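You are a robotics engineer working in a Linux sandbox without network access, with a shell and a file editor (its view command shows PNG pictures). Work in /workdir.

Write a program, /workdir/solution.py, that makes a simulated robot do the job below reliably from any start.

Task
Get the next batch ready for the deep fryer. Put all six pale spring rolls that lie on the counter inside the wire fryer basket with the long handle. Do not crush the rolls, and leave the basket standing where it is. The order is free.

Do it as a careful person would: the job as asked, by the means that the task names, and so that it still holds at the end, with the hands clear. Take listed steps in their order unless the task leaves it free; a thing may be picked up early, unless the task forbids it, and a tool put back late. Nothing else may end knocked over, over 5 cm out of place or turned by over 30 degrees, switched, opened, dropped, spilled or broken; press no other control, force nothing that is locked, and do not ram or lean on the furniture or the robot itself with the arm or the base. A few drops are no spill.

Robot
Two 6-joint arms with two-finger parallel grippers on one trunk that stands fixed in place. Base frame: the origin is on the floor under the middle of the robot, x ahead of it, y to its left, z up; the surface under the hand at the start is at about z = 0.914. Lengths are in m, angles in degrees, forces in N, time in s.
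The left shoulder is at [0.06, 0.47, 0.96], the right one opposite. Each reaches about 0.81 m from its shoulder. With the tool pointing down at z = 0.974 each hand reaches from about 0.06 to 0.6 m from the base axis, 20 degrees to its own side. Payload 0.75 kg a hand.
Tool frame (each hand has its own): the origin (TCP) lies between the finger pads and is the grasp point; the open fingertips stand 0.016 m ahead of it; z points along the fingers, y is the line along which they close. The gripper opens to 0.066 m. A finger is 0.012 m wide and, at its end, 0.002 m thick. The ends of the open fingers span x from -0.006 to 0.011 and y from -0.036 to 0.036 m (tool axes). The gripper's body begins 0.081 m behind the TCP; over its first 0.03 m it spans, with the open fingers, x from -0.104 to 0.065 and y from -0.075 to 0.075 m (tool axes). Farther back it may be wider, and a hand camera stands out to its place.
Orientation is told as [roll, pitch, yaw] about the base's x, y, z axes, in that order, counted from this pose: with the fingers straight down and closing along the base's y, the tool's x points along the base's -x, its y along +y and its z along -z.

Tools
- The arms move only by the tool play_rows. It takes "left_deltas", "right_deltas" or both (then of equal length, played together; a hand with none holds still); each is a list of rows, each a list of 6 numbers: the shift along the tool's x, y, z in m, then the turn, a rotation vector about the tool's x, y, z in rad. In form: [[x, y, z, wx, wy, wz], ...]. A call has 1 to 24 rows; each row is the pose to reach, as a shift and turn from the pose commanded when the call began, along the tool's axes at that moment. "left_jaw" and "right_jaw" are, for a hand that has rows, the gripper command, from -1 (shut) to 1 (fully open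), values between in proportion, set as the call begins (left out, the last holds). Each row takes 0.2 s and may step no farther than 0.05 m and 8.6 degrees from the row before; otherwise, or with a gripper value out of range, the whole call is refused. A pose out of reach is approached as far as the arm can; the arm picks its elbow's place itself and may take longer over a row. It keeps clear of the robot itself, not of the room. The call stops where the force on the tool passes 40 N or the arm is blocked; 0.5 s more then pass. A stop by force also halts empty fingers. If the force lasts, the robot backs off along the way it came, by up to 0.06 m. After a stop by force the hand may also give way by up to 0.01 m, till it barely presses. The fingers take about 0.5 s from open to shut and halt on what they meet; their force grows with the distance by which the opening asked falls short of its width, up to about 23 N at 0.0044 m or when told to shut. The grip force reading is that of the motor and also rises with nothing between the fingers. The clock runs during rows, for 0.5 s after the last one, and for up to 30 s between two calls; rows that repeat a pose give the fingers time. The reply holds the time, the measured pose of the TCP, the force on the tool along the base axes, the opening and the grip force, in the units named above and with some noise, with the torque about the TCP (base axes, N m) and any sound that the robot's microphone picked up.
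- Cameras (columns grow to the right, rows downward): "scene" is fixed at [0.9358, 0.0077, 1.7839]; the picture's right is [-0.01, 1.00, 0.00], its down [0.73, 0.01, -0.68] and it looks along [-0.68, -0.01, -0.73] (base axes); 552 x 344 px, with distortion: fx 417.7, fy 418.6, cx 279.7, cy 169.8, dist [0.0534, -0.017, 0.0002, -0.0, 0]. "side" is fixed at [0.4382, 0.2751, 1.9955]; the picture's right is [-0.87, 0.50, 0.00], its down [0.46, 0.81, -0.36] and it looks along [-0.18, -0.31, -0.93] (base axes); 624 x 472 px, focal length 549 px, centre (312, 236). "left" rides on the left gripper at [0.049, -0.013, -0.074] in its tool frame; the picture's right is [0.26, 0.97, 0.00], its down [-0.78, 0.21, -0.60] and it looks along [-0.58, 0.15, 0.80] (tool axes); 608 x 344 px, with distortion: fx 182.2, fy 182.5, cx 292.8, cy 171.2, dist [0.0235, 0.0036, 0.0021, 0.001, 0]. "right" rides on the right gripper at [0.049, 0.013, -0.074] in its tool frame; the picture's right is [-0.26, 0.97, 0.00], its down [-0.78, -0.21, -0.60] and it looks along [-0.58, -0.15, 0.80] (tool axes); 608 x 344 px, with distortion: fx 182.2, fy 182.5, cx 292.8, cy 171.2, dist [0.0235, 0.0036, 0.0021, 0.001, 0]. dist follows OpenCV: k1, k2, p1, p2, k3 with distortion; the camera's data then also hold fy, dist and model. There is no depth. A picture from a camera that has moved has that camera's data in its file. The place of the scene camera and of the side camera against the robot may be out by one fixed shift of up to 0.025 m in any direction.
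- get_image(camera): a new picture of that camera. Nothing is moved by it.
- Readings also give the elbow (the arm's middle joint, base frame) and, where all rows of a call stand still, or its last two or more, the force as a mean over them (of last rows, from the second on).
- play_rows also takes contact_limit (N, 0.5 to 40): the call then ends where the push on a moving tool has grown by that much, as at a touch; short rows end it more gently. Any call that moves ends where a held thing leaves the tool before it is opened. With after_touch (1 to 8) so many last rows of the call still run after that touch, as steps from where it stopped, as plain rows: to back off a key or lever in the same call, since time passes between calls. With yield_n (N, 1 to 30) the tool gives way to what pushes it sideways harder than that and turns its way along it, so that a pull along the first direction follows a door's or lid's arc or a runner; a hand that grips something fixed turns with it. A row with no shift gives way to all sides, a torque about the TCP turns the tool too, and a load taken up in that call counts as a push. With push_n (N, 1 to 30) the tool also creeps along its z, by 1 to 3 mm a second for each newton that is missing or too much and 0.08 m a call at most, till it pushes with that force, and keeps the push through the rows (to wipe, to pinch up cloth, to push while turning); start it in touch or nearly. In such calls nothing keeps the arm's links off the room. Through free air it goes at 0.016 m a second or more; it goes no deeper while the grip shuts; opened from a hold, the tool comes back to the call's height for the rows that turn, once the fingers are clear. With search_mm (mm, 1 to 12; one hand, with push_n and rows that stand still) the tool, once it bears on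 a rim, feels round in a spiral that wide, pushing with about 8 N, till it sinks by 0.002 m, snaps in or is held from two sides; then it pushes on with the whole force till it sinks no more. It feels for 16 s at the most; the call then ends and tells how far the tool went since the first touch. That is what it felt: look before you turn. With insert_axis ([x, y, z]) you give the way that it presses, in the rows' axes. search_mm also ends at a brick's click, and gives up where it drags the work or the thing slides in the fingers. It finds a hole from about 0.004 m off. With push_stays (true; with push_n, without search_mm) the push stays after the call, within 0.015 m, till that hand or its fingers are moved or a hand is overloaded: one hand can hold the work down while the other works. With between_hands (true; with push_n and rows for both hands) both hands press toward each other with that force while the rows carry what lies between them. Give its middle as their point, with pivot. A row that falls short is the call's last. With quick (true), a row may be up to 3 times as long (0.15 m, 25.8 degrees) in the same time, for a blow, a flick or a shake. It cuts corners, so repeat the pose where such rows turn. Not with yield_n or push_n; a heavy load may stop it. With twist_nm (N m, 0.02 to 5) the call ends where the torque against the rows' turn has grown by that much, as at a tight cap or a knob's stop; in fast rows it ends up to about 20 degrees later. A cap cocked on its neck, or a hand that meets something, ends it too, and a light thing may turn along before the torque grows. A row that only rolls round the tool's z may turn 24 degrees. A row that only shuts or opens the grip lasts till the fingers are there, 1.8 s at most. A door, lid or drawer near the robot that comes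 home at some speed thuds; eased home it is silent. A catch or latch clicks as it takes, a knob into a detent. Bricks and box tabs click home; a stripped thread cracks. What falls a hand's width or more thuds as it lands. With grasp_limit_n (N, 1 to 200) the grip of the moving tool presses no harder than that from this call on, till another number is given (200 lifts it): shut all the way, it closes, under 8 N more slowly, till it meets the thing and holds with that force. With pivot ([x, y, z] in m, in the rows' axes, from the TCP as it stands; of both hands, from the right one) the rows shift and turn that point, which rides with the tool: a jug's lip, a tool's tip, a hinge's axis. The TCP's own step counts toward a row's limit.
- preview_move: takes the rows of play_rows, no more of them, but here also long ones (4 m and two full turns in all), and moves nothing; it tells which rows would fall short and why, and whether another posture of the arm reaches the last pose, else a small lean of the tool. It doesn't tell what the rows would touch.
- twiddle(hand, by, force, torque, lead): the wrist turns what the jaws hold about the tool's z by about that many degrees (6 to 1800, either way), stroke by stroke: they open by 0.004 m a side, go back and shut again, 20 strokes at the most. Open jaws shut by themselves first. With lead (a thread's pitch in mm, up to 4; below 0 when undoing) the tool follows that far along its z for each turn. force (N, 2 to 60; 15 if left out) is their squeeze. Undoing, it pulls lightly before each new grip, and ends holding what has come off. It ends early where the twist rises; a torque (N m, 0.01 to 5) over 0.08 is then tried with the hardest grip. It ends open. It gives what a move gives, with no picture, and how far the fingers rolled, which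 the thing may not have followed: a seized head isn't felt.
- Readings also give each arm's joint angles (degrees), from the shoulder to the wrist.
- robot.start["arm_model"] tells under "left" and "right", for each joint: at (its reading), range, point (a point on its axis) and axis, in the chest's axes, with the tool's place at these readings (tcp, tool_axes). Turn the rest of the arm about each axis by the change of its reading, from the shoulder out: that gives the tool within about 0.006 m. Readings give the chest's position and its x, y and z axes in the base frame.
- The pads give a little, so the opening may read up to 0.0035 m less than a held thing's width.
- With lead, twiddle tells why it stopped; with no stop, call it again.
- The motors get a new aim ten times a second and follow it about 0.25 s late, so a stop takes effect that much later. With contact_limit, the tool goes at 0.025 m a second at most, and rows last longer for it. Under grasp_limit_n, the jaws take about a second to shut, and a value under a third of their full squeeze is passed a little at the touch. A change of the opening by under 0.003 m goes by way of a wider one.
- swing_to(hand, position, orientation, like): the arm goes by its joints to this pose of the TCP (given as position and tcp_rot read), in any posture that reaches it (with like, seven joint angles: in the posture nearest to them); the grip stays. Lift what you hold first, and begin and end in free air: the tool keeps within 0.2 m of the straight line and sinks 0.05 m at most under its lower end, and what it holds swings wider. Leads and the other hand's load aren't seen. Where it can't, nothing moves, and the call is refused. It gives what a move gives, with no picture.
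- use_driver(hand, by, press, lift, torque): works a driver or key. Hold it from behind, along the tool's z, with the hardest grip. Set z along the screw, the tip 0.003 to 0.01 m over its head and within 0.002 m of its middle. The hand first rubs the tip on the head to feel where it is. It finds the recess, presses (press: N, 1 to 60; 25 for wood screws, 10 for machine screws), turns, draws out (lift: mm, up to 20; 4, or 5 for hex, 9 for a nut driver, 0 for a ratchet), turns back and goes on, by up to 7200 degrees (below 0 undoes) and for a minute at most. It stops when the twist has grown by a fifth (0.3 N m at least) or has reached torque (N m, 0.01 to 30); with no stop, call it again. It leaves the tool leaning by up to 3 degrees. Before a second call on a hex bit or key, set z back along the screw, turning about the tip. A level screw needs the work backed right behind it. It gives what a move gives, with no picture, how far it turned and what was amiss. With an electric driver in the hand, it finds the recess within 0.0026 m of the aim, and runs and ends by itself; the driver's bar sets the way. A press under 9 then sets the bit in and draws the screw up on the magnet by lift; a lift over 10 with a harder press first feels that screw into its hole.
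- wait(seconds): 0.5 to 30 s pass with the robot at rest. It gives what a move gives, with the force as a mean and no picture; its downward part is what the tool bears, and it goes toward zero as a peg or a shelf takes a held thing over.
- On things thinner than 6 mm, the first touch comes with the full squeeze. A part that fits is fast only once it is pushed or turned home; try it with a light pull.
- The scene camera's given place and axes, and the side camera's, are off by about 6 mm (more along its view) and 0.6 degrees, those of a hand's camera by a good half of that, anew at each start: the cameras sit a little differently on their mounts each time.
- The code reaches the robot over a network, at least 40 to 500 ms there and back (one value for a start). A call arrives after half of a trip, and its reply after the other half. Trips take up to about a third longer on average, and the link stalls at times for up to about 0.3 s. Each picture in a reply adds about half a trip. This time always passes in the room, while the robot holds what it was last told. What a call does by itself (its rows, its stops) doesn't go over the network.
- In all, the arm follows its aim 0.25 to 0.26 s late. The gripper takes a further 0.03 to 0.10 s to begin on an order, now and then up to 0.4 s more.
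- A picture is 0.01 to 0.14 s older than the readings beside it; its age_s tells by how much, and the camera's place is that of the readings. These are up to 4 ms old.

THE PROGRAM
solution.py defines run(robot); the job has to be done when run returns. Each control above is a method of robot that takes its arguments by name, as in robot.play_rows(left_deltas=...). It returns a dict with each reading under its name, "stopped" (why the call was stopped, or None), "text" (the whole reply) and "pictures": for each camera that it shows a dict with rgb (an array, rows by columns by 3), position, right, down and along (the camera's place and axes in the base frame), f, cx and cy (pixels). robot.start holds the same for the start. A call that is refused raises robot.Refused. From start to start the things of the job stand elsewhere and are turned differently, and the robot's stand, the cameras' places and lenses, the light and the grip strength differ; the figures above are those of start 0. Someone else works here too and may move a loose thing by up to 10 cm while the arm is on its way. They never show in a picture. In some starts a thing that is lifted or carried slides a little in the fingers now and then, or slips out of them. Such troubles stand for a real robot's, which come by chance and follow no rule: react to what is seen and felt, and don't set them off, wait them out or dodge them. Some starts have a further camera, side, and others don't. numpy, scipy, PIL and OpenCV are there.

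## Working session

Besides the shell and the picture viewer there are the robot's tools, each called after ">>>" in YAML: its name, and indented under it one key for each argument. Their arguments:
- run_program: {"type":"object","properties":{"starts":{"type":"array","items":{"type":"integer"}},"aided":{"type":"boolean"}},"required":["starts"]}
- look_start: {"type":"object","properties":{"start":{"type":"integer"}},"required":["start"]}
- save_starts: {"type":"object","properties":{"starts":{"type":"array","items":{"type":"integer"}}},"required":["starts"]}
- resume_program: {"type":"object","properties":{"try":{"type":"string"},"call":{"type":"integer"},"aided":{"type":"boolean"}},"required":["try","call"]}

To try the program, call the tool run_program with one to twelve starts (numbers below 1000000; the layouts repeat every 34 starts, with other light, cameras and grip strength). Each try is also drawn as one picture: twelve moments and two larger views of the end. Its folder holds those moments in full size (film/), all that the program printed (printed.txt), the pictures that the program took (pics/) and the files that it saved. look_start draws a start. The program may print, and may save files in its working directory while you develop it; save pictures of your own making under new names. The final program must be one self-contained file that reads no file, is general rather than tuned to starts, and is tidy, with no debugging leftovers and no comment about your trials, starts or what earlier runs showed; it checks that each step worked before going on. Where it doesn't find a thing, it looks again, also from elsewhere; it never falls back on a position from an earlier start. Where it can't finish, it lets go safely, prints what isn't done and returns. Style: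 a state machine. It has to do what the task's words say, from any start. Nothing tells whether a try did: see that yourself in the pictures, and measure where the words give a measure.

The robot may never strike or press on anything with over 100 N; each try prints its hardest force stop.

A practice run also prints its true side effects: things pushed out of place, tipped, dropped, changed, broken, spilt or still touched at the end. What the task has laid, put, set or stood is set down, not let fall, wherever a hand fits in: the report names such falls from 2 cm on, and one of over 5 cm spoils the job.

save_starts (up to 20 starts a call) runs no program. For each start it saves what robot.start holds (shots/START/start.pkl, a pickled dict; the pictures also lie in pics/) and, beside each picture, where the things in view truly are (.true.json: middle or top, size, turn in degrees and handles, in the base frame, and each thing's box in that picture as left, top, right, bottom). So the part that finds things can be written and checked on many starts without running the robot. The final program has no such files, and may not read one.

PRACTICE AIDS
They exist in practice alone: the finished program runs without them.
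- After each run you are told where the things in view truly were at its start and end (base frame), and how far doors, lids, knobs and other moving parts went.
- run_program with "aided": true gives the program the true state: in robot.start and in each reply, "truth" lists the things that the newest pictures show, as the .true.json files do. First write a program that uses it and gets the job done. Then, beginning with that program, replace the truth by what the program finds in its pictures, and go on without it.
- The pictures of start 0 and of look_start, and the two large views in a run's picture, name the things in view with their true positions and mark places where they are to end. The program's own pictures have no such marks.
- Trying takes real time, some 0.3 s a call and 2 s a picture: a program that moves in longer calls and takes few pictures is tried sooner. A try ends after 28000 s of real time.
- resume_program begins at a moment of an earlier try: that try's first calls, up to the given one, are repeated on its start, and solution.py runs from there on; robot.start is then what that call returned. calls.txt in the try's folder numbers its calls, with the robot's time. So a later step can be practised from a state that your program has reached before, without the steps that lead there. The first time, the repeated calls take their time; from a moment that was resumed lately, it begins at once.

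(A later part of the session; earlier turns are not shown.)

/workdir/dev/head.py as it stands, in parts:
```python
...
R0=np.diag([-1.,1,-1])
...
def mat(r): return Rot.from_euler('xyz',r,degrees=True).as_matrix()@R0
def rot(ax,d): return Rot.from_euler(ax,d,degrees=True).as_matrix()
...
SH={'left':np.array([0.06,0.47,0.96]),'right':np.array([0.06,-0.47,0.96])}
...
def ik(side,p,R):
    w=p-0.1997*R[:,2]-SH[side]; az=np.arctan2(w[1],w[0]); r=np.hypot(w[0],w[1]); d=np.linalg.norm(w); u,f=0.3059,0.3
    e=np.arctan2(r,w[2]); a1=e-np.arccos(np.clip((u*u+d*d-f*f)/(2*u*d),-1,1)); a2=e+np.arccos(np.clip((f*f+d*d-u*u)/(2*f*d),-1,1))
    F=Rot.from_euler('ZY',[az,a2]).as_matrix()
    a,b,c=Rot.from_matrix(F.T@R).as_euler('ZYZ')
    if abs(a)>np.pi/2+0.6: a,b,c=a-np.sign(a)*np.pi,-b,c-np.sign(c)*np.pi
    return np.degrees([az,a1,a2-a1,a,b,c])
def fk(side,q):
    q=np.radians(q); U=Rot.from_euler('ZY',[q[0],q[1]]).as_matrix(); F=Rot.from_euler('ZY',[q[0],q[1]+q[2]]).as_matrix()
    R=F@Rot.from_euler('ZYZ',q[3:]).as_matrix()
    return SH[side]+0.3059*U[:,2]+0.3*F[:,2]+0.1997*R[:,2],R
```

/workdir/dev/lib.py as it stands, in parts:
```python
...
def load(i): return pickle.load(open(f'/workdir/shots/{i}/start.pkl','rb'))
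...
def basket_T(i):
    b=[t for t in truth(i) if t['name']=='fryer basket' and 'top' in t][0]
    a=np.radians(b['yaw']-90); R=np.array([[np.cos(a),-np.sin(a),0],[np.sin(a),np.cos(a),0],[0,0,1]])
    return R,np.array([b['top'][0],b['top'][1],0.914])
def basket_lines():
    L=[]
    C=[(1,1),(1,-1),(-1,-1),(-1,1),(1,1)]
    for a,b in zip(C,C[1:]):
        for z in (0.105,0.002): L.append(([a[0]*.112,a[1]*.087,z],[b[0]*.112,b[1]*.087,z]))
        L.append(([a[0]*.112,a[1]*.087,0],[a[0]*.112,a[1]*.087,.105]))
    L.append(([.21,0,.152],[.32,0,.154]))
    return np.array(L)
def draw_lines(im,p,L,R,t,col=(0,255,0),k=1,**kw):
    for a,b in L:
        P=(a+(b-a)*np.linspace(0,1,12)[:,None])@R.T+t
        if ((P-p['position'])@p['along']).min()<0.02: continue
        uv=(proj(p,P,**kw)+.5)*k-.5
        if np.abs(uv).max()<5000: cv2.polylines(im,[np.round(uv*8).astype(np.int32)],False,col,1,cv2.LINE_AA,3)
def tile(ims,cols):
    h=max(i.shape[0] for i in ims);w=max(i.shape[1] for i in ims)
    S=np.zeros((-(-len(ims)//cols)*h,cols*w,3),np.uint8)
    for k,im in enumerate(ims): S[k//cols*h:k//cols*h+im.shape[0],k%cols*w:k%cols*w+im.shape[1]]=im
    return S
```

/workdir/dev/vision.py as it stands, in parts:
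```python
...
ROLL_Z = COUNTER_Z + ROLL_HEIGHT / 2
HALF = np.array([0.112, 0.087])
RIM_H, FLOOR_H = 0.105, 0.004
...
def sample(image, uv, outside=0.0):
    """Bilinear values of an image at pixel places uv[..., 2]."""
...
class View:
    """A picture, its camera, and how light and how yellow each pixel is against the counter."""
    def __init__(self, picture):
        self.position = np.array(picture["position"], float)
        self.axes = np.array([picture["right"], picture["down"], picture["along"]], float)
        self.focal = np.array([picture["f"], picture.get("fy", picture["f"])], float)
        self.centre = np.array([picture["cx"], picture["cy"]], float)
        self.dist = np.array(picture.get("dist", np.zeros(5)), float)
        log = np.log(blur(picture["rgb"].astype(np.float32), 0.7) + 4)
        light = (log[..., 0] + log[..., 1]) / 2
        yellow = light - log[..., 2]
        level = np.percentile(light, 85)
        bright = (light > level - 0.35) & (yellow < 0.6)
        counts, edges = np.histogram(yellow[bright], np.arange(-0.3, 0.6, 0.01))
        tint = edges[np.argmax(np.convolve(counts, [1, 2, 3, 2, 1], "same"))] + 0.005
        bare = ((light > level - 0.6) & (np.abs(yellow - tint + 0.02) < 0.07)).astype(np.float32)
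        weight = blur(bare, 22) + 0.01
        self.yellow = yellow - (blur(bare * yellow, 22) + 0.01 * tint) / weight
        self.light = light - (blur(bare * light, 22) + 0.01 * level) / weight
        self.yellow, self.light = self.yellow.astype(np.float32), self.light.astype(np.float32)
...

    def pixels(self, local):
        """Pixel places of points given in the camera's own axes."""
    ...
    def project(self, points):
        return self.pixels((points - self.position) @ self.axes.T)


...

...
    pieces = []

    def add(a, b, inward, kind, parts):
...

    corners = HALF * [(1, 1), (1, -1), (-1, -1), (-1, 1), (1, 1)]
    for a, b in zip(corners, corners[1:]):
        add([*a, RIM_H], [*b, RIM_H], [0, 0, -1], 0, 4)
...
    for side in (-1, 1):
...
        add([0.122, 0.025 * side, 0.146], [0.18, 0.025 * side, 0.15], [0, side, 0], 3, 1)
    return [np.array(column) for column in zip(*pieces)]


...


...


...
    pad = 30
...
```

```bash
cd /workdir
python3 - <<'E'
s=open('dev/vision.py').read()
s=s[:s.index('def basket_edges')].replace('[0.111, 0.086]','[0.112, 0.087]')
s+='''def basket_wires():
    """Pieces of the basket's frame: their ends, the side where the mesh is, and their kind."""
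    pieces = []

    def add(a, b, inward, kind, parts):
        marks = np.linspace(a, b, parts + 1)
        pieces.extend((marks[k:k + 2], inward, kind) for k in range(parts))

    corners = HALF * [(1, 1), (1, -1), (-1, -1), (-1, 1), (1, 1)]
    for a, b in zip(corners, corners[1:]):
        add([*a, RIM_H], [*b, RIM_H], [0, 0, -1], 0, 4)
        add([*a, 0.002], [*b, 0.002], [*-(a + b), 0], 1, 4)
        add([*a, 0.005], [*a, RIM_H - 0.005], [*-a, 0], 2, 2)
    for side in (-1, 1):
        add([0.116, 0.025 * side, 0.07], [0.116, 0.025 * side, 0.14], [0, side, 0], 3, 1)
        add([0.122, 0.025 * side, 0.146], [0.18, 0.025 * side, 0.15], [0, side, 0], 3, 1)
    return [np.array(column) for column in zip(*pieces)]


WIRE_ENDS, WIRE_INWARD, WIRE_KIND = basket_wires()
# For rim, floor, corner and handle wires, the weight of each cue: yellower than the open side,
# yellower than the meshed side, unlike either side in lightness, the meshed side darker.
WIRE_CUES = np.array([[5, 3, 1, 0.8, 0.5], [4, 2, 1, 0.3, 2], [4, 3, 0.6, 0.4, 0.3], [4, 4, 1, 1, 0]])[WIRE_KIND]


def wire_lines(view, rotation, origin):
    """Pixel ends of the pieces, for a basket pose in the camera's axes."""
    return view.pixels(WIRE_ENDS @ rotation.T + origin)


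def wire_strength(view, rotation, origin, reach):
    """How much each piece looks like a wire at each half pixel to its side, and that direction."""
    ends = WIRE_ENDS @ rotation.T + origin
    middle = ends.mean(1)
    uv = view.pixels(ends[:, :1] + (ends[:, 1:] - ends[:, :1]) * np.linspace(0.06, 0.94, 16)[:, None])
    run = uv[:, -1] - uv[:, 0]
    length = np.linalg.norm(run, axis=1) + 1e-6
    facing = np.sign(np.sum(np.cross(middle, ends[:, 1] - ends[:, 0]) * (WIRE_INWARD @ rotation.T), 1))
    normal = run[:, ::-1] * [-1, 1] * (facing / length)[:, None]
    pad = 30
    offsets = np.arange(-2 * reach - pad, 2 * reach + pad + 1) / 2
    values = sample(view.cues, uv[:, :, None] + normal[:, None, None] * offsets[:, None]).mean(1)
    sums = np.cumsum(values, 1)
    half = np.clip(np.round(0.004 * view.focal[0] / np.maximum(middle[:, 2], 0.01) - 0.5), 1, 7).astype(int)[:, None]
    at, piece = pad + np.arange(4 * reach + 1), np.arange(len(uv))[:, None]

    def window(first, last):
        total = sums[piece, at + last] - sums[piece, at + first - 1]
        return total[..., :2] / np.maximum(total[..., 2:], 1e-3), total[..., 2] / (last - first + 1)

    flank = np.maximum(3 * half, 6)
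    (on, a), (inner, b), (outer, c) = window(-half, half), window(half + 1, half + flank), window(-half - flank, -half - 1)
    cues = np.stack([on[..., 1] - outer[..., 1], on[..., 1] - inner[..., 1], np.abs(on[..., 0] - outer[..., 0]),
                     np.abs(on[..., 0] - inner[..., 0]), outer[..., 0] - inner[..., 0]], -1)
    seen = np.clip(np.minimum(np.minimum(a, b), c) * 2.5 - 1, 0, 1)
    seen *= (np.minimum(length / 14, 1) * (ends[:, :, 2].min(1) > 0.04))[:, None]
    strength = np.tanh(np.maximum((cues * WIRE_CUES[:, None]).sum(-1), 0)) * seen
    return strength.astype(np.float32), seen[:, 2 * reach], normal


def fit_basket(views, poses, spread, start, stages, rng):
    """The parameters for which the basket's frame lies best on the wires that the views show.

    poses(parameters) gives the basket's pose in each camera's axes; spread is how far the
    parameters may be from zero; each stage searches so many pixels to the side of the wires.
    Returns the parameters and, for each view, how much wire was found and how much is in sight.
    """
    best = np.array(start, float) / spread
    for reach in stages:
        now = poses(best * spread)
        strength, seen, normal = zip(*(wire_strength(v, *p, reach) for v, p in zip(views, now)))
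        strength, normal = np.vstack(strength), np.vstack(normal)

        def places(x):
            return np.vstack([wire_lines(v, *p).mean(1) for v, p in zip(views, poses(x * spread))])

        here = places(best)
        slope = np.stack([((places(best + 0.01 * e) - here) * normal).sum(1) * 100 for e in np.eye(len(best))])
        slope *= strength.max(1) > 0
        shown = max(np.count_nonzero(strength.max(1)), 1)
        cover = np.linalg.inv(np.eye(len(best)) + slope @ slope.T * len(best) / shown / (0.5 * reach) ** 2)
        step, piece = np.zeros(len(best)), np.arange(len(strength))
        for soft in np.geomspace(reach / 5, max(reach / 20, 0.3), 10):
            curves = cv2.dilate(strength, np.ones((1, 2 * int(soft) + 1)))
            curves = cv2.GaussianBlur(curves, (0, 1), 1.5 * soft)
            trials = rng.multivariate_normal(step, cover, 2000, method="cholesky")
            index = np.clip(np.round(2 * (trials @ slope + reach)), 0, 4 * reach).astype(int)
            score = curves[piece, index].sum(1) - 0.15 * np.square(trials + best).sum(1)
            elite = trials[np.argsort(-score)[:100]] - step
            cover = 0.3 * cover + 0.7 * elite.T @ elite / len(elite)
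            step = step + elite.mean(0)
        best = best + step
    marks = [wire_strength(v, *p, 1) for v, p in zip(views, poses(best * spread))]
    return best * spread, np.array([m[0].max(1).sum() for m in marks]), np.array([m[1].sum() for m in marks])
'''
s=s.replace('''        self.yellow, self.light = self.yellow.astype(np.float32), self.light.astype(np.float32)
''','''        self.yellow, self.light = self.yellow.astype(np.float32), self.light.astype(np.float32)
        dark = cv2.morphologyEx((self.light < -1.3).astype(np.uint8), cv2.MORPH_OPEN, np.ones((5, 5)))
        self.open = 1 - cv2.dilate(dark, np.ones((5, 5))).astype(np.float32)
        self.cues = np.dstack([np.clip(self.light, -1.4, 0.3), np.clip(self.yellow, -0.03, 0.45),
                               np.ones_like(self.open)]) * self.open[..., None]
''')
open('dev/vision.py','w').write(s)
E
cat > dev/t_fit.py <<'E'
import sys,time; sys.path.insert(0,'dev')
from lib import *
from vision import *
def fit_hand(view,tcp,Rb,tb,rng,sp=0.012):
    def poses(x):
        E=Rotation.from_rotvec(x[:3]).as_matrix().T
        return [(view.axes@E@Rb, view.axes@(E@(tb-x[3:]-tcp)+tcp-view.position))]
    prior=np.r_[[0.05]*3,sp,sp,0.008]
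    c=[fit_basket([view],poses,prior,np.zeros(6),(40,16,8,4,3),rng) for k in range(4)]
    x,f,s=max(c,key=lambda c:c[1][0])
    R,t=poses(x)[0]
    return x,f[0],s[0],(view.axes.T@R,view.axes.T@t+view.position),[round(k[1][0],1) for k in c]
if __name__=='__main__':
  for i in (0,8,18):
    log=pickle.load(open(f'runs/006_start{i}/log.pkl','rb')); R,t=basket_T(i)
    ims=[];out=[]
    for e in log:
        p=e['pics'][e['side']]; v=View(p); t0=time.time()
        x,f,s,(Rf,tf),al=fit_hand(v,np.array(e['read'][e['side']+'_position']),R,t,np.random.default_rng(0))
        if i==0: print(i,e['side'],e['tag'].ljust(3),np.round(np.degrees(x[:3]),1),np.round(x[3:]*1000,1),'%.1f/%.1f'%(f,s),*al,'%.1fs'%(time.time()-t0))
        im=p['rgb'][:,:,::-1].copy(); draw_lines(im,p,basket_lines(),Rf,tf); ims.append(im[:230]); out.append((x,f,s))
    cv2.imwrite(f'dev/c{i}.png',tile(ims[10:22],3)); pickle.dump(out,open(f'dev/fit{i}.pkl','wb'))
E
sed -i 's/a\[0\]\*.111,a\[1\]\*.086/a[0]*.112,a[1]*.087/g; s/b\[0\]\*.111,b\[1\]\*.086/b[0]*.112,b[1]*.087/g' dev/lib.py
python3 dev/t_fit.py
```

```text
0 left 0   [-5.8 -0.1  1.8] [-8.7 -1.5  8.1] 22.7/37.1 22.7 22.6 22.6 22.7 0.2s
0 left 1   [-5.6  0.8  2.4] [-5.2 -1.6 13.5] 20.1/40.8 20.1 20.1 20.1 20.0 0.2s
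0 left 2   [-4.   1.3  1.2] [-12.3 -12.8  11.7] 17.0/38.1 17.0 17.0 17.0 17.0 0.3s
0 left 3   [-5.7  1.1  1.1] [-10.9  -4.   14.2] 21.1/40.2 21.1 21.1 21.1 20.9 0.3s
0 left 4   [-4.9  0.1  3.7] [-3.2 -6.1 13.4] 20.7/39.0 20.7 20.7 20.7 20.7 0.3s
0 left 5   [-5.6  1.1  0.3] [-9.9 -3.5 11.2] 15.6/33.2 15.5 15.6 15.6 15.6 0.3s
0 left 6   [-5.9  1.4  0.5] [-10.9  -8.    6.7] 18.0/37.2 18.0 18.0 17.9 18.0 0.4s
0 left 7   [-4.5  0.3  1.9] [ -8.9 -14.6   9.5] 20.7/33.8 20.7 20.7 20.7 20.7 0.3s
0 left 8   [0.2 1.2 1.7] [-16.1  12.4   6.2] 9.5/36.1 9.5 9.5 9.5 9.5 0.4s
0 left 9   [-5.2  1.1  2.3] [ -9.5 -11.4  13.4] 22.3/36.4 22.2 22.3 22.3 22.3 0.3s
0 left 10  [-5.6  1.4 -1.2] [  1.9 -13.    5.6] 24.7/41.5 24.7 24.6 24.6 24.4 0.3s
0 left 11  [-4.7 -0.5  1.5] [-5.8 -9.   9. ] 21.2/32.4 21.2 21.2 21.2 21.2 0.3s
0 left 12  [-4.8  0.4  2.2] [ 0.9 -2.5 18.1] 20.3/34.5 20.2 20.0 20.3 20.2 0.3s
0 left 13  [-4.2 -0.4  3.7] [ -9.5 -11.2  14.3] 24.0/40.4 24.0 24.0 24.0 24.0 0.3s
0 left 14  [-3.8 -0.4  2.7] [ 0.1 -3.3  9.6] 19.7/34.7 19.7 19.6 19.7 19.7 0.3s
0 left 15  [-4.7  0.5  1. ] [ -9.  -14.1   8.8] 27.5/40.2 27.5 27.5 27.5 27.4 0.3s
0 right 0   [-2.3  0.8  1. ] [ 3.8 -3.6 -4. ] 17.0/35.9 16.9 16.9 17.0 16.9 0.3s
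0 right 1   [-2.4  2.7  2.2] [13.  -7.4  3.7] 24.1/36.9 24.0 24.1 24.1 24.0 0.3s
0 right 2   [-1.4  1.4  1.8] [ 8.4 -5.5 -1.3] 20.7/42.3 20.6 20.6 20.7 20.6 0.3s
0 right 3   [-2.2  1.6  1.4] [10.4 -8.6  0.1] 15.7/36.4 15.6 15.7 15.7 15.6 0.3s
0 right 4   [-2.6  1.1  0.7] [10.7 -3.4 -1.4] 17.8/33.6 17.8 17.8 17.8 17.8 0.3s
0 right 5   [-1.5  0.7  0.6] [0.8 1.8 0.4] 21.2/43.9 21.2 21.2 21.2 21.2 0.3s
0 right 6   [-1.3  3.   1.2] [11.5  0.6 -4.1] 18.8/37.2 18.7 18.8 18.7 18.7 0.3s
0 right 7   [-2.7  1.  -0.1] [ 8.4 -0.2  0. ] 23.2/41.5 23.2 23.2 23.2 23.2 0.3s
0 right 8   [-2.9  1.7  1.2] [13.2 -7.   2.2] 19.3/40.0 19.3 19.0 19.3 19.0 0.3s
0 right 9   [-2.4  2.6  1.9] [17.  -5.7  2.2] 21.2/35.3 21.2 21.2 21.2 21.1 0.3s
0 right 10  [-1.9  2.9  1.2] [16.  -6.   2.3] 17.6/35.7 17.6 17.6 17.6 17.6 0.3s
0 right 11  [-1.4  0.5  0. ] [-0.4 -4.  -5.6] 20.4/41.8 20.3 20.4 20.4 20.4 0.3s
0 right 12  [-2.3  1.2 -1. ] [ 4.6 -1.6 -5.1] 17.8/36.4 17.7 17.8 17.7 17.8 0.3s
0 right 13  [-2.6  0.9 -0.7] [ 7.3 -2.6 -3.1] 20.7/42.5 20.7 20.7 20.6 20.6 0.3s
0 right 14  [-1.1  2.4  1.3] [ 6.8 -3.1 -3.8] 21.2/37.6 21.2 21.2 21.2 21.2 0.3s
0 right 15  [-2.4  1.9  1.6] [10.8 -7.   3.6] 20.4/36.0 20.4 20.4 20.4 20.4 0.3s
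```

```bash
cd /workdir; cat > dev/t_model.py <<'E'
import sys; sys.path.insert(0,'dev')
from lib import *
from head import *
from scipy.optimize import least_squares
np.set_printoptions(precision=1,suppress=True,linewidth=200)
def grav(side,q):
    # approximate gravity torques from potential
    def U(q):
        p,R=fk(side,q); r=np.radians(q); e=0.3059*np.cos(r[1]); w=e+0.3*np.cos(r[1]+r[2])
        return 9.81*(0.8*e*0.67+0.7*(e+w)/2+0.75*(w+0.1*R[2,2]-0.015*R[2,0]))
    return -np.array([(U(q+0.01*e)-U(q))/np.radians(0.01) for e in np.eye(6)])
for i in (0,8,18):
    log=pickle.load(open(f'runs/006_start{i}/log.pkl','rb')); fit=pickle.load(open(f'dev/fit{i}.pkl','rb'))
    for side in ('left','right'):
        D=[(e,f) for e,f in zip(log,fit) if e['side']==side and f[1]/f[2]>0.38]
        Q=[];X=[];S=[];G=[]
        for e,(x,f,s) in D:
            q=ik(side,np.array(e['read'][side+'_position']),mat(e['read'][side+'_tcp_rot']))
            Q.append(q);X.append(x);S.append(np.sign(ik(side,*e['cmd'])-ik(side,*e['prev'])));G.append(grav(side,q))
        def res(a,mode):
            out=[]
            for q,x,s,g in zip(Q,X,S,G):
                dq=a[:6]+(a[12:18]*s if 'b' in mode else 0)+(a[18:24]*g if 'g' in mode else 0)
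                p0,R0_=fk(side,q); p,R=fk(side,q+dq)
                if 'c' in mode: p=p+R@a[6:9]/1000; R=R@Rot.from_rotvec(np.radians(a[9:12])).as_matrix()
                if 't' in mode: p=p+a[24:27]/1000
                out.append(np.r_[np.degrees(Rot.from_matrix(R@R0_.T).as_rotvec()-x[:3])/0.4,((p-p0)-x[3:])*1000/2])
            return np.r_[np.ravel(out),a/np.r_[[3]*6,[3]*3,[.4]*3,[.5]*6,[1]*6,[5]*3]]
        print(i,side,len(D))
        for mode in ('','c','ct','cg','cgb'):
            r=least_squares(res,np.zeros(27),args=(mode,),loss='soft_l1'); e=r.fun[:6*len(D)].reshape(-1,6)*[.4,.4,.4,2,2,2]
            print('  ',mode.ljust(4),np.round(np.sqrt((e**2).mean(0)),1),r.x[:6],r.x[6:12] if 'c' in mode else '',r.x[24:] if 't' in mode else '',r.x[18:24] if 'g' in mode else '',r.x[12:18] if 'b' in mode else '')
E
python3 dev/t_model.py
```

```text
0 left 15
        [0.6 0.5 0.6 3.4 4.7 3.3] [-0.4 -1.7  1.2 -2.5 -3.7 -2.2]    
   c    [0.6 0.5 0.6 3.2 4.6 3.2] [-0.5 -1.4  0.9 -2.4 -3.6 -2.3] [ 1.   1.2 -1.3  0.2 -0.2 -0. ]   
   ct   [0.6 0.4 0.7 3.5 2.8 2.4] [ 0.5  0.5 -1.6 -2.7 -3.1 -1.6] [-0.7  2.4 -2.5  0.2 -0.  -0. ] [-13.3   4.3  -1.4]  
   cg   [0.7 0.3 0.6 3.2 4.3 2.8] [-0.5 -1.5  1.6 -2.6 -3.3 -2.4] [ 0.4  1.1 -0.3  0.2 -0.4 -0. ]  [-0.   0.  -0.2  1.9 -0.1 -0.1] 
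   cgb  [0.7 0.3 0.6 3.4 4.3 2.6] [-0.5 -1.2  1.8 -2.6 -3.3 -2.4] [-0.1  1.5  0.2  0.1 -0.4 -0. ]  [ 0.  -0.1 -0.2  1.2 -0.2 -0. ] [ 0.   0.2  0.1 -0.2 -0.1 -0. ]
0 right 16
        [0.4 0.7 1.  4.8 4.7 3.4] [-1.4  2.3 -3.5  0.8  3.8 -2.1]    
   c    [0.4 0.7 0.9 4.5 3.9 3. ] [-1.2  1.5 -1.9  0.8  3.  -1.9] [-2.9 -3.9 -2.1  0.   0.1 -0. ]   
   ct   [0.3 0.8 0.8 4.2 2.4 3.3] [-0.3  0.1  0.2  0.5  2.4 -1.2] [-2.4 -3.  -0.9 -0.   0.  -0. ] [10.   2.4  2.5]  
   cg   [0.4 0.7 0.9 4.5 3.8 3. ] [-1.2  1.2 -0.7  0.8  2.7 -1.9] [-3.2 -3.6 -1.4 -0.   0.1 -0. ]  [ 0.   0.  -0.4 -0.   1.1  0.1] 
   cgb  [0.4 0.7 0.9 4.6 3.8 2.9] [-1.3  0.5 -0.4  0.8  2.7 -2. ] [-3.3 -3.6 -1.5  0.   0.1 -0. ]  [-0.   0.2 -0.4 -0.3  1.1  0.2] [-0.  -0.1  0.1 -0.1  0.   0. ]
8 left 16
        [0.6 0.7 0.3 2.9 2.8 3.1] [ 0.1  0.8 -0.9 -1.7  0.8  2.5]    
   c    [0.5 0.6 0.3 1.9 2.  2.5] [ 0.4  0.3 -0.3 -1.5  0.7  2.7] [-4.3 -2.   0.6  0.3 -0.   0. ]   
   ct   [0.5 0.6 0.3 1.7 2.  2.5] [ 0.8  0.5 -0.5 -1.6  0.7  3.1] [-4.2 -1.6  0.4  0.3 -0.   0. ] [-3.  -1.6 -0.4]  
   cg   [0.5 0.6 0.3 1.8 2.1 2.5] [ 0.3  0.3  0.8 -1.5  0.6  2.7] [-4.1 -1.9 -0.   0.2 -0.   0. ]  [ 0.  -0.  -0.3 -0.6 -0.4 -0.2] 
   cgb  [0.5 0.6 0.3 1.6 2.1 2.5] [ 0.3  0.2  1.  -1.5  0.6  2.7] [-4.  -1.7  0.   0.2  0.   0. ]  [ 0.   0.  -0.3 -0.3 -0.4 -0.2] [ 0.  -0.1 -0.1  0.1 -0.1 -0. ]
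8 right 16
        [0.4 0.9 1.3 5.9 4.2 4.6] [-2.   2.  -4.1  3.4  5.5  4.9]    
   c    [0.5 0.9 1.2 5.6 4.3 4.3] [-1.9  2.5 -4.3  3.2  5.3  4.9] [ 1.9 -0.2 -3.6 -0.2 -0.1  0. ]   
   ct   [0.5 0.9 1.  4.6 3.7 4.3] [-2.6  0.2 -0.5  3.4  4.1  4.1] [ 5.7 -1.  -1.6 -0.2 -0.2  0. ] [ 2.  13.2  6.3]  
   cg   [0.5 0.9 1.2 5.6 4.2 4.2] [-1.9  3.6 -2.8  3.2  5.   4.9] [ 2.1 -0.1 -3.7 -0.2 -0.   0. ]  [-0.  -0.2 -0.4 -0.3  0.6  0.2] 
   cgb  [0.5 1.  1.2 5.5 4.2 3.8] [-1.9  3.5 -2.5  3.3  4.8  4.8] [ 1.8  0.3 -5.4 -0.2 -0.1  0. ]  [ 0.  -0.2 -0.4 -0.2  0.4  0.2] [-0.1 -0.1 -0.2  0.  -0.1  0. ]
18 left 16
        [0.5 0.6 0.5 4.6 4.5 2.2] [-0.2  0.4 -0.8 -0.3  0.8 -0.4]    
   c    [0.5 0.5 0.5 3.7 2.9 1.8] [ 0.1  1.1 -1.7 -0.4  0.9 -0.1] [ 2.3 -4.9 -0.4 -0.1  0.1 -0. ]   
   ct   [0.5 0.5 0.5 3.3 2.9 1.7] [ 0.4  0.7 -0.8 -0.5  0.6  0.3] [ 3.4 -4.5  0.8 -0.1  0.   0. ] [-0.7 -4.2  3.5]  
   cg   [0.4 0.5 0.5 3.7 3.  1.7] [ 0.   1.6 -0.5 -0.4  0.9 -0.1] [ 2.2 -4.7 -0.6 -0.1  0.1 -0. ]  [ 0.  -0.1 -0.3  0.2 -0.2  0.2] 
   cgb  [0.4 0.5 0.5 3.5 2.9 1.8] [ 0.   2.  -0.9 -0.4  1.  -0.1] [ 2.2 -4.6 -0.7 -0.1  0.1 -0. ]  [-0.  -0.2 -0.2  0.4 -0.3  0.2] [-0.   0.2  0.1  0.   0.  -0. ]
18 right 16
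        [1.1 0.7 1.  4.6 5.1 4.1] [-2.3  0.9 -2.1  4.1  3.   1.9]    
   c    [0.9 0.5 0.7 3.6 3.4 3.6] [-1.7 -0.8  0.8  3.6  0.9  2.3] [ 0.4 -7.8 -2.3 -1.1 -0.1  0. ]   
   ct   [0.9 0.6 0.7 3.4 2.5 3.6] [-0.6 -1.3  1.9  3.5  0.9  3.1] [ 1.1 -4.5 -2.7 -0.5 -0.1  0. ] [12.7 -2.9  2.7]  
   cg   [0.9 0.5 0.7 3.6 3.3 3.4] [-1.7 -1.9  0.4  3.5  0.8  2.3] [ 0.8 -8.1 -2.6 -1.2 -0.1  0. ]  [-0.   0.2  0.1 -0.3 -0.  -0.2] 
   cgb  [0.9 0.6 0.8 3.4 3.  3.4] [-1.7 -1.5  0.6  3.5  0.7  2.3] [ 1.1 -7.6 -3.4 -1.2 -0.1  0. ]  [ 0.   0.1  0.1  0.1 -0.1 -0.1] [-0.1  0.  -0.   0.1 -0.1 -0.1]
```

View /workdir/dev/c18.png

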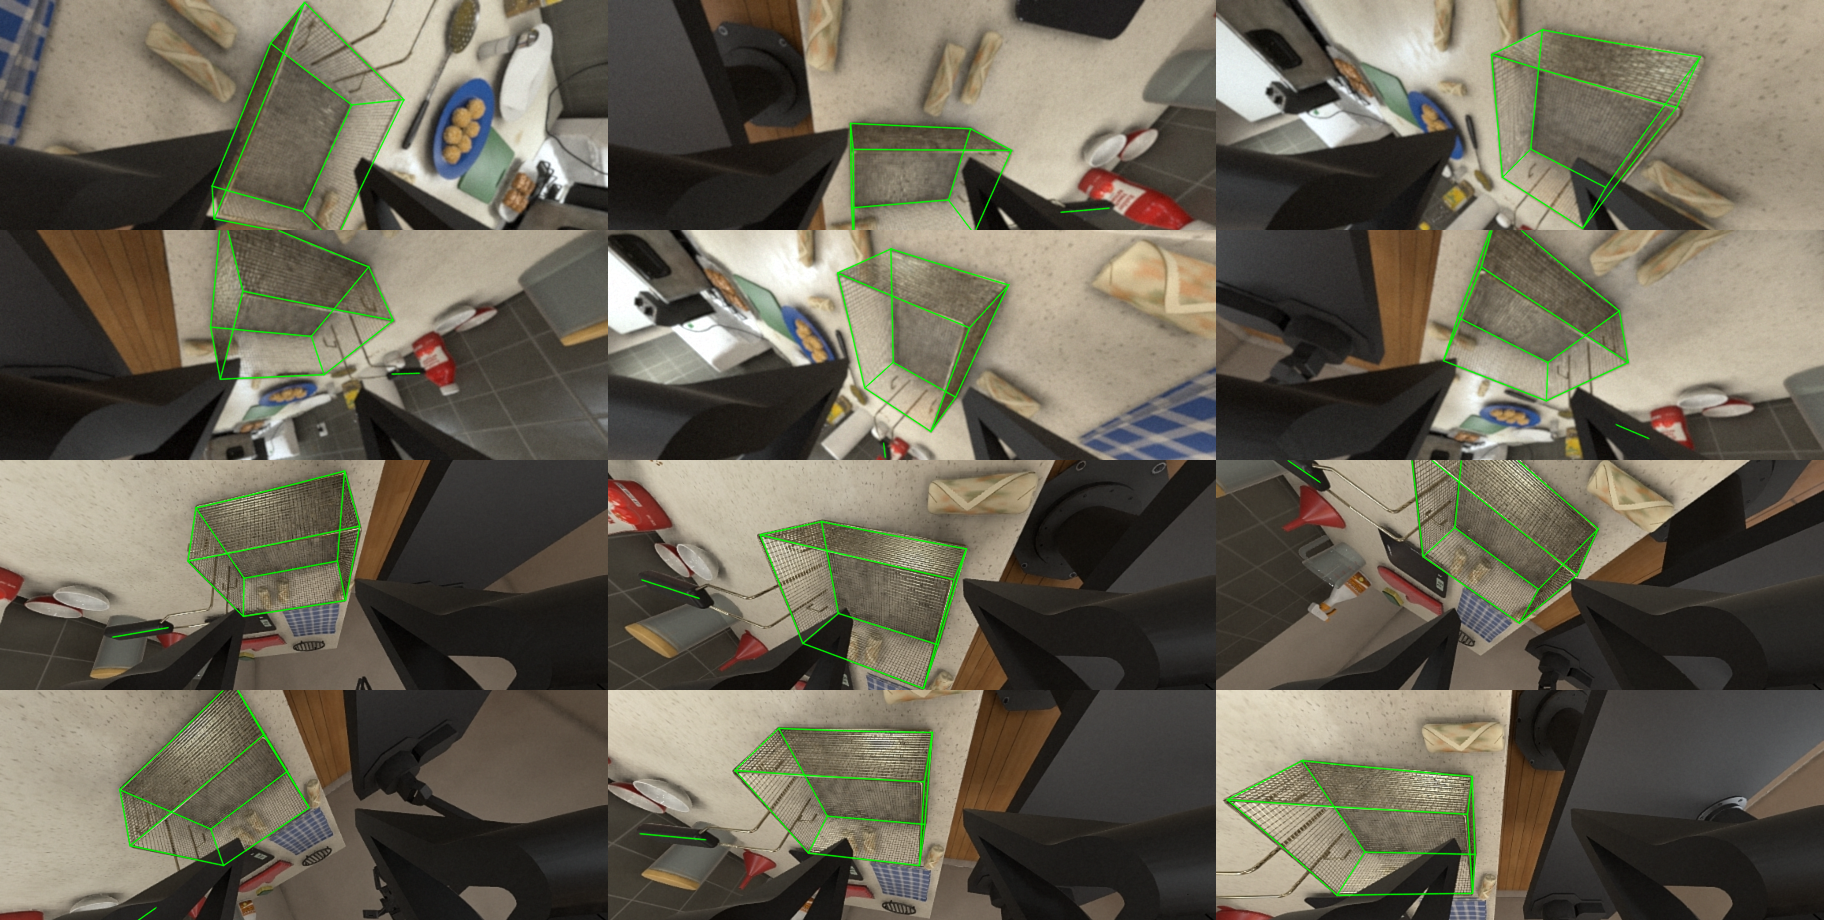

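```bash
cd /workdir; python3 - <<'E'
s=open('dev/vision.py').read()
a=s.index('# For rim, floor'); b=s.index('def fit_basket')
s=s[:a]+'''WIRE_CUES = np.array([[-3, 5, 3, 1, 0.8, 0, 0.5, 0, 0], [-3, 4, 2, 1, 0.3, 0, 2, 0, 0], [-3, 4, 3, 0.6, 0.4, 0, 0.3, 0, 0], [-3, 4, 4, 1, 1, 0, 0, 0, 0]])*[1,4,4,4,4,4,4,4,4]


def wire_cues(view, rotation, origin, reach):
    """Per piece and per half pixel to its side: the signs of a wire there, and how much is in sight."""
    ends = WIRE_ENDS @ rotation.T + origin
    middle = ends.mean(1)
    uv = view.pixels(ends[:, :1] + (ends[:, 1:] - ends[:, :1]) * np.linspace(0.04, 0.96, 20)[:, None])
    run = uv[:, -1] - uv[:, 0]
    length = np.linalg.norm(run, axis=1) + 1e-6
    facing = np.sign(np.sum(np.cross(middle, ends[:, 1] - ends[:, 0]) * (WIRE_INWARD @ rotation.T), 1))
    normal = run[:, ::-1] * [-1, 1] * (facing / length)[:, None]
    pad = 30
    offsets = np.arange(-2 * reach - pad, 2 * reach + pad + 1) / 2
    values = sample(view.cues, uv[:, :, None] + normal[:, None, None] * offsets[:, None])
    rough = np.abs(np.diff(values[..., 0], axis=1)).mean(1)
    sums = np.cumsum(np.dstack([rough, values.mean(1)]), 1)
    half = np.round(0.004 * view.focal[0] / np.maximum(middle[:, 2:], 0.01) - 0.5).clip(1, 7).astype(int)
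    at, piece = pad + np.arange(4 * reach + 1), np.arange(len(uv))[:, None]

    def window(first, last):
        total = sums[piece, at + last] - sums[piece, at + first - 1]
        return np.moveaxis(total[..., :3] / np.maximum(total[..., 3:], 1e-3), -1, 0), total[..., 3] / (last - first + 1)

    far = half + np.maximum(3 * half, 6)
    (on, a), (inner, b), (outer, c) = window(-half, half), window(half + 1, far), window(-far, -half - 1)
    out_step, in_step = on - outer, on - inner
    rough = np.log(np.array([on[0], inner[0], outer[0]]) + 0.008)
    cues = np.stack([np.ones_like(a), out_step[2], in_step[2], np.abs(out_step[1]), np.abs(in_step[1]),
                     out_step[1] + in_step[1], outer[1] - inner[1], rough[1] - rough[0], rough[1] - rough[2]], -1)
    seen = np.clip(np.minimum(np.minimum(a, b), c) * 2.5 - 1, 0, 1)
    seen *= (np.minimum(length / 14, 1) * (ends[:, :, 2].min(1) > 0.04))[:, None]
    return cues, seen, normal


def wire_lines(view, rotation, origin):
    """Pixel ends of the pieces, for a basket pose in the camera's axes."""
    return view.pixels(WIRE_ENDS @ rotation.T + origin)


def wire_strength(view, rotation, origin, reach):
    cues, seen, normal = wire_cues(view, rotation, origin, reach)
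    odds = (cues * WIRE_CUES[WIRE_KIND, None]).sum(-1)
    strength = np.tanh(np.logaddexp(0, odds + 1) / 3) * seen
    return strength.astype(np.float32), seen[:, 2 * reach], normal


'''+s[b:]
open('dev/vision.py','w').write(s)
s=open('dev/t_fit.py').read()
s=s.replace("c=[fit_basket([view],poses,prior,np.zeros(6),(40,16,8,4,3),rng) for k in range(4)]","c=[fit_basket([view],poses,prior,rng.normal(size=6)*prior*0.6*(k>0),(40,16,8,4,3) if k<3 else (20,10,5,3),rng) for k in range(5)]\n    b=max(c,key=lambda c:c[1][0])[0]\n    c+=[fit_basket([view],poses,prior,b+rng.normal(size=6)*prior*0.15,(10,5,3),rng) for k in range(4)]")
open('dev/t_fit.py','w').write(s)
E
cat > dev/t_train.py <<'E'
import sys,time; sys.path.insert(0,'dev')
from lib import *
import vision as V
from t_fit import fit_hand
from scipy.optimize import minimize
np.set_printoptions(precision=1,suppress=True,linewidth=200)
data=[]
for i in (0,8,18):
    log=pickle.load(open(f'runs/006_start{i}/log.pkl','rb'))
    data+=[(i,e) for e in log]
for it in range(3):
    F=[[] for k in range(4)]; out={0:[],8:[],18:[]}; tot=[]
    for i,e in data:
        v=V.View(e['pics'][e['side']]); R,t=basket_T(i)
        x,f,s,(Rf,tf),al=fit_hand(v,np.array(e['read'][e['side']+'_position']),R,t,np.random.default_rng(0))
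        out[i].append((x,f,s)); tot.append((f/s,np.mean(np.array(al[:5])>f-1)))
        c,seen,_=V.wire_cues(v,v.axes@Rf,v.axes@(tf-v.position),14)
        for k in range(len(c)):
            if seen[k,26:31].min()>0.9: F[V.WIRE_KIND[k]].append((c[k],seen[k]>0.5))
    print(it,np.round(np.mean(tot,0)*100),np.round(np.percentile(np.array(tot)[:,0],[0,10])*100))
    for i in out: pickle.dump(out[i],open(f'dev/fit{i}.pkl','wb'))
    W=[]
    for k in range(4):
        C=np.array([f[0] for f in F[k]]); M=np.array([f[1] for f in F[k]]); off=np.abs(np.arange(57)-28)
        def loss(w):
            z=C@w; pos=z[:,27:30].mean(1); neg=(off>=5)&M
            return np.logaddexp(0,-pos).mean()+3*(np.logaddexp(0,z)*neg).sum()/neg.sum()+2e-5*(w[1:]**2).sum()
        r=minimize(loss,np.zeros(9)); W.append(r.x); print('  ',len(C),'%.3f'%r.fun,r.x)
    V.WIRE_CUES=np.array(W)
print(np.round(V.WIRE_CUES,1).tolist())
E
python3 dev/t_train.py; python3 dev/t_model.py | cut -c1-150 | grep -v cg
```

```text
0 [40. 98.] [19. 31.]
   1245 1.109 [-3.  39.  13.6  6.8  2.8 -1.7  1.4  3.3 -1.7]
   1404 0.974 [-3.1 45.9 33.1 12.7  0.5 -0.1  3.5 -1.5  1.6]
   599 1.643 [-2.2 10.3  5.4  8.5  1.  -2.1  0.3  0.5  0.3]
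   270 1.276 [-2.6 -4.   8.6  3.9  7.2 -6.9 -1.6  2.4 -0.8]
1 [68. 97.] [33. 57.]
   1250 1.131 [-3.  35.6 11.2  6.9  3.2 -1.9  1.1  3.9 -1.8]
   1406 0.881 [-3.1 49.7 42.2 12.1 -1.  -0.1  3.1 -1.5  1.9]
   597 1.567 [-2.3  7.8  3.6 10.4 -1.1 -3.3 -0.2  1.   0.3]
   271 1.171 [-2.7 -8.1 10.1  1.5  9.1 -8.5 -1.5  3.3 -1. ]
2 [68. 96.] [33. 58.]
   1255 1.133 [-3.  35.9 10.4  6.7  3.6 -1.9  1.1  4.  -1.9]
   1406 0.871 [-3.1 50.2 43.7 11.9 -1.3 -0.3  3.1 -1.5  1.9]
   596 1.534 [-2.3  6.8  2.9 11.3 -2.4 -3.8 -0.5  1.2  0.3]
   271 1.168 [-2.7 -8.7  9.8  1.4  9.2 -8.6 -1.5  3.4 -1. ]
[[-3.0, 35.9, 10.4, 6.7, 3.6, -1.9, 1.1, 4.0, -1.9], [-3.1, 50.2, 43.7, 11.9, -1.3, -0.3, 3.1, -1.5, 1.9], [-2.3, 6.8, 2.9, 11.3, -2.4, -3.8, -0.5, 1.2, 0.3], [-2.7, -8.7, 9.8, 1.4, 9.2, -8.6, -1.5, 3.4, -1.0]]
0 left 15
        [0.6 0.3 0.3 2.5 4.2 4.2] [-0.3 -2.3  1.9 -2.6 -4.2 -2.3]    
   c    [0.5 0.3 0.3 2.1 4.1 4.1] [-0.6 -2.4  2.2 -2.3 -4.4 -2.5] [-0.7  1.7 -1.2  0.4 -0.  -0. ]   
   ct   [0.5 0.2 0.3 1.  1.9 1.6] [ 0.6  0.3 -1.1 -2.7 -3.7 -1.5] [-1.6  2.4 -2.3  0.4  0.2 -0. ] [-15.6   5.9  -0.6]  
0 right 16
        [0.5 0.6 0.6 3.4 2.8 3.4] [-1.1  1.9 -2.7  0.5  3.1 -1.6]    
   c    [0.5 0.6 0.5 3.2 2.6 3.2] [-1.   1.7 -2.   0.6  2.7 -1.5] [-1.3 -1.9 -2.2  0.1 -0.1 -0. ]   
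   ct   [0.4 0.6 0.5 2.7 2.3 3.2] [-1.1  0.8 -0.2  0.6  2.1 -1.7] [-0.7 -2.1  0.1  0.2 -0.1 -0. ] [1.7 3.7 5.5]  
8 left 16
        [0.5 0.6 0.3 3.4 2.7 3.1] [ 0.2  0.6 -0.6 -1.8  0.6  2.7]    
   c    [0.4 0.5 0.3 1.8 2.  2.5] [ 0.5 -0.1  0.1 -1.7  0.4  2.9] [-4.7 -2.1  1.5  0.3  0.1  0. ]   
   ct   [0.4 0.5 0.3 1.7 1.8 2.4] [ 0.8  0.1 -0.2 -1.7  0.6  3.2] [-4.6 -1.8  0.7  0.3  0.1  0. ] [-2.8 -1.4 -1.4]  
8 right 16
        [0.6 0.8 0.8 4.5 3.4 3.4] [-1.8  1.7 -3.5  3.3  4.9  5. ]    
   c    [0.7 0.7 0.8 3.7 3.3 3.1] [-1.6  2.  -3.7  3.   4.8  5.2] [ 2.1 -0.8 -1.9 -0.2 -0.1  0. ]   
   ct   [0.6 0.7 0.7 3.3 3.1 3.4] [-2.   1.1 -1.6  3.2  3.9  4.7] [ 3.5 -0.8 -0.9 -0.2 -0.2  0. ] [0.1 5.1 6.1]  
18 left 16
        [0.7 0.6 0.6 3.7 4.7 1.9] [-0.2 -0.  -0.2 -0.2  0.5 -0.4]    
   c    [0.7 0.5 0.6 3.3 3.4 1. ] [ 0.   0.4 -0.7 -0.4  0.3 -0.1] [ 1.6 -4.8 -0.1  0.   0.3 -0. ]   
   ct   [0.7 0.5 0.6 3.3 3.3 0.9] [ 0.3  0.2 -0.6 -0.4  0.4  0.1] [ 1.8 -4.7 -0.2  0.   0.3  0. ] [-0.6 -2.  -0.3]  
18 right 16
        [0.9 0.6 0.8 4.  4.3 3.5] [-2.1  0.5 -1.6  3.9  2.4  2.4]    
   c    [0.9 0.4 0.7 3.  3.9 2.8] [-1.6 -0.2  0.1  3.4  1.2  2.7] [ 1.4 -4.6 -3.  -0.6 -0.3  0. ]   
   ct   [0.9 0.4 0.7 2.9 3.8 2.7] [-1.4 -0.4  0.4  3.4  1.2  2.8] [ 1.7 -3.4 -3.5 -0.5 -0.3  0. ] [ 3.3 -0.   0.5]  
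```

```bash
cd /workdir; python3 - <<'E'
s=open('dev/vision.py').read()
a=s.index('WIRE_CUES = '); b=s.index('def wire_cues')
s=s[:a]+'''WIRE_CUES = np.array([[-3.0, 36, 10, 6.7, 3.6, -1.9, 1.1, 4.0, -1.9],
                      [-3.1, 50, 44, 12, -1.3, -0.3, 3.1, -1.5, 1.9],
                      [-2.3, 7, 3, 11, -2.4, -3.8, -0.5, 1.2, 0.3],
                      [-2.7, 0, 6, 1.4, 8, -8, -1.5, 3.0, -1.0]])


'''+s[b:]
open('dev/vision.py','w').write(s)
E
cat > dev/t_model2.py <<'E'
import sys; sys.path.insert(0,'dev')
from lib import *
from head import *
import vision as V
from scipy.optimize import least_squares
np.set_printoptions(precision=1,suppress=True,linewidth=200)
exec(open('dev/t_model.py').read().split('np.set_printoptions(precision=1,suppress=True,linewidth=200)')[1].split('for i in')[0])
# collect image measurements from per-view fits
sets={}
for i in (0,8,18):
    log=pickle.load(open(f'runs/006_start{i}/log.pkl','rb')); fit=pickle.load(open(f'dev/fit{i}.pkl','rb')); Rb,tb=basket_T(i)
    for e,(x,f,s) in zip(log,fit):
        if f/s<0.45: continue
        side=e['side']; v=V.View(e['pics'][side]); tcp=np.array(e['read'][side+'_position']); Rt=mat(e['read'][side+'_tcp_rot'])
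        E=Rot.from_rotvec(x[:3]).as_matrix().T
        R,t=v.axes@E@Rb, v.axes@(E@(tb-x[3:]-tcp)+tcp-v.position)
        st,seen,n=V.wire_strength(v,R,t,3); w=st**6; off=(w*np.arange(-3,3.1,.5)).sum(1)/(w.sum(1)+1e-9)
        ok=(st.max(1)>0.6)&(V.WIRE_KIND<3)
        uv=V.wire_lines(v,R,t).mean(1)+n*off[:,None]
        q=ik(side,tcp,Rt); v.cues=v.light=v.yellow=v.open=None
        sets.setdefault((i,side),[]).append(dict(v=v,q=q,uv=uv[ok],n=n[ok],ok=ok,s=np.sign(ik(side,*e['cmd'])-ik(side,*e['prev'])),g=grav(side,q),x=x,tcp=tcp,Rb=Rb,tb=tb))
pickle.dump(sets,open('dev/sets.pkl','wb'))
E
python3 dev/t_model2.py
cat > dev/t_model3.py <<'E'
import sys; sys.path.insert(0,'dev')
from lib import *
from head import *
import vision as V
from scipy.optimize import least_squares
np.set_printoptions(precision=1,suppress=True,linewidth=200)
sets=pickle.load(open('dev/sets.pkl','rb'))
def res(a,D,side,mode):
    out=[]
    W=V.WIRE_ENDS.copy()
    if 'd' in mode:
        W[...,0]*=1+a[27]/112; W[...,1]*=1+a[28]/87; W[...,2]=W[...,2]*(1+a[29]/105)
    for d in D:
        q=d['q']; v=d['v']
        dq=a[:6]+(a[12:18]*d['s'] if 'b' in mode else 0)+(a[18:24]*d['g'] if 'g' in mode else 0)+(a[30:36]*np.tanh(d['g']/0.05) if 'p' in mode else 0)
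        if 'e' in mode: dq=dq+a[36:42]*np.radians(q-D[0]['q'])
        p0,R0_=fk(side,q); p,R=fk(side,q+dq)
        p=p+R@a[6:9]/1000; R=R@Rot.from_rotvec(np.radians(a[9:12])).as_matrix()
        if 't' in mode: p=p+a[24:27]/1000
        P=W[d['ok']]@(d['Rb']@rot('z',a[42])).T+d['tb']
        P=(P-p)@R@R0_.T+p0
        out.append(((v.project(P).mean(1)-d['uv'])*d['n']).sum(1))
    return np.r_[np.concatenate(out),a/np.r_[[3]*6,[3]*3,[.4]*3,[.5]*6,[1]*6,[15]*3,[2]*3,[1]*6,[1]*6,0.3]]
for (i,side),D in sets.items():
    print(i,side,len(D))
    for mode in ('t','td','tdb','tdg','tdp','tde'):
        r=least_squares(res,np.zeros(43),args=(D,side,mode),loss='soft_l1',f_scale=1,max_nfev=12); a=r.x
        qh=ik(side,np.array([.3,SH[side][1],1.158]),R0); he=(fk(side,qh+a[:6])[0]-fk(side,qh)[0])*1000+a[24:27]
        print('  ',mode.ljust(4),'%.2f'%np.abs(r.fun[:-43]).mean(),*([a[:6],a[6:12],a[24:27],'home',he,a[27:30]] if mode=='td' else []),a[18:24] if 'g' in mode else '',a[12:18] if 'b' in mode else '',a[30:36] if 'p' in mode else '',a[36:42] if 'e' in mode else '')
E
python3 dev/t_model3.py
```

```text
0 left 15
   t    0.72    
   td   0.70 [ 0.8  0.7 -1.4 -2.5 -3.6 -1.5] [-1.3  2.1 -5.2  0.3  0.  -0. ] [-18.1   3.1  -1.8] home [-0.7 -1.8  3. ] [-0.1 -0.5  0.3]    
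   tdb  0.68  [ 0.   0.1  0.  -0.  -0.   0.1]  
   tdg  0.69 [ 0.   0.   0.2  0.4 -0.5  0. ]   
   tdp  0.70   [-0.   0.1 -0.1  0.  -0.4 -0.1] 
   tde  0.68    [ 0.1  0.7  0.4 -0.3  0.2  0.2]
0 right 16
   t    0.86    
   td   0.86 [-0.6  0.5  0.2  0.2  2.  -1.3] [-2.4 -2.3  1.3 -0.  -0.1 -0. ] [4.5 3.4 5.6] home [-1.4  1.5  2.7] [-0.5 -0.7 -0.2]    
   tdb  0.89  [ 0.  -0.1  0.   0.   0.   0.1]  
   tdg  0.84 [-0.  -0.  -0.2  0.5  0.7  0.2]   
   tdp  0.85   [ 0.   0.   0.   0.  -0.   0.1] 
   tde  0.84    [ 0.5  0.3 -0.1 -0.4 -0.4  0.1]
8 left 16
   t    0.80    
   td   0.77 [ 0.8  0.2  0.  -2.   0.6  3.4] [-4.2 -2.   2.8  0.2  0.   0. ] [-0.5 -0.2  3.5] home [-1.9 -3.4  2.8] [-0.1  0.2  1.1]    
   tdb  0.76  [-0.  0.  0.  0. -0.  0.]  
   tdg  0.78 [ 0.   0.   0.  -0.4 -0.5 -0.4]   
   tdp  0.77   [-0.   0.   0.  -0.  -0.8 -0.2] 
   tde  0.77    [0.4 0.3 0.1 0.2 0.1 0. ]
8 right 16
   t    0.91    
   td   0.89 [-1.1  1.6 -1.5  2.5  3.4  5.1] [ 2.6 -1.2 -0.8 -0.3 -0.2  0.2] [3.5 1.  9.9] home [ 0.   4.8 11.1] [-0.2 -1.1 -0.2]    
   tdb  0.88  [ 0. -0. -0.  0.  0. -0.]  
   tdg  0.90 [ 0.  -0.1 -0.3 -0.2  0.8  0.2]   
   tdp  0.89   [ 0.   0.2 -0.2  0.   0.5  0.1] 
   tde  0.90    [ 0.2 -0.6 -0.4  0.3 -0.2  0.1]
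18 left 16
   t    0.80    
   td   0.76 [ 0.7  0.7 -0.9 -0.6  0.7  0.6] [ 1.5 -4.2  2.4 -0.1  0.4  0. ] [-3.6 -4.2  4.5] home [-1.7 -3.3  5.8] [-0.6 -0.8  1.1]    
   tdb  0.76  [ 0.   0.   0.  -0.  -0.   0.1]  
   tdg  0.75 [ 0.  -0.   0.1 -0.4 -1.   0.3]   
   tdp  0.76   [-0.   0.1 -0.1  0.   0.1  0. ] 
   tde  0.74    [-0.8 -0.5 -0.   0.3  0.4  0.1]
18 right 16
   t    0.77    
   td   0.76 [-0.9  0.6 -0.7  3.1  1.7  3.1] [ 2.7 -2.4 -4.4 -0.3 -0.4  0. ] [ 3.5 -4.2  4.8] home [1.1 2.3 6.2] [1.1 0.7 0.9]    
   tdb  0.75  [-0. -0.  0. -0. -0.  0.]  
   tdg  0.84 [-0.   0.  -0.1  0.3  0.5 -0.1]   
   tdp  0.75   [-0.   0.1 -0.1 -0.   0.  -0.2] 
   tde  0.76    [-0.  -0.  -0.3 -0.3 -0.4 -0.1]
```

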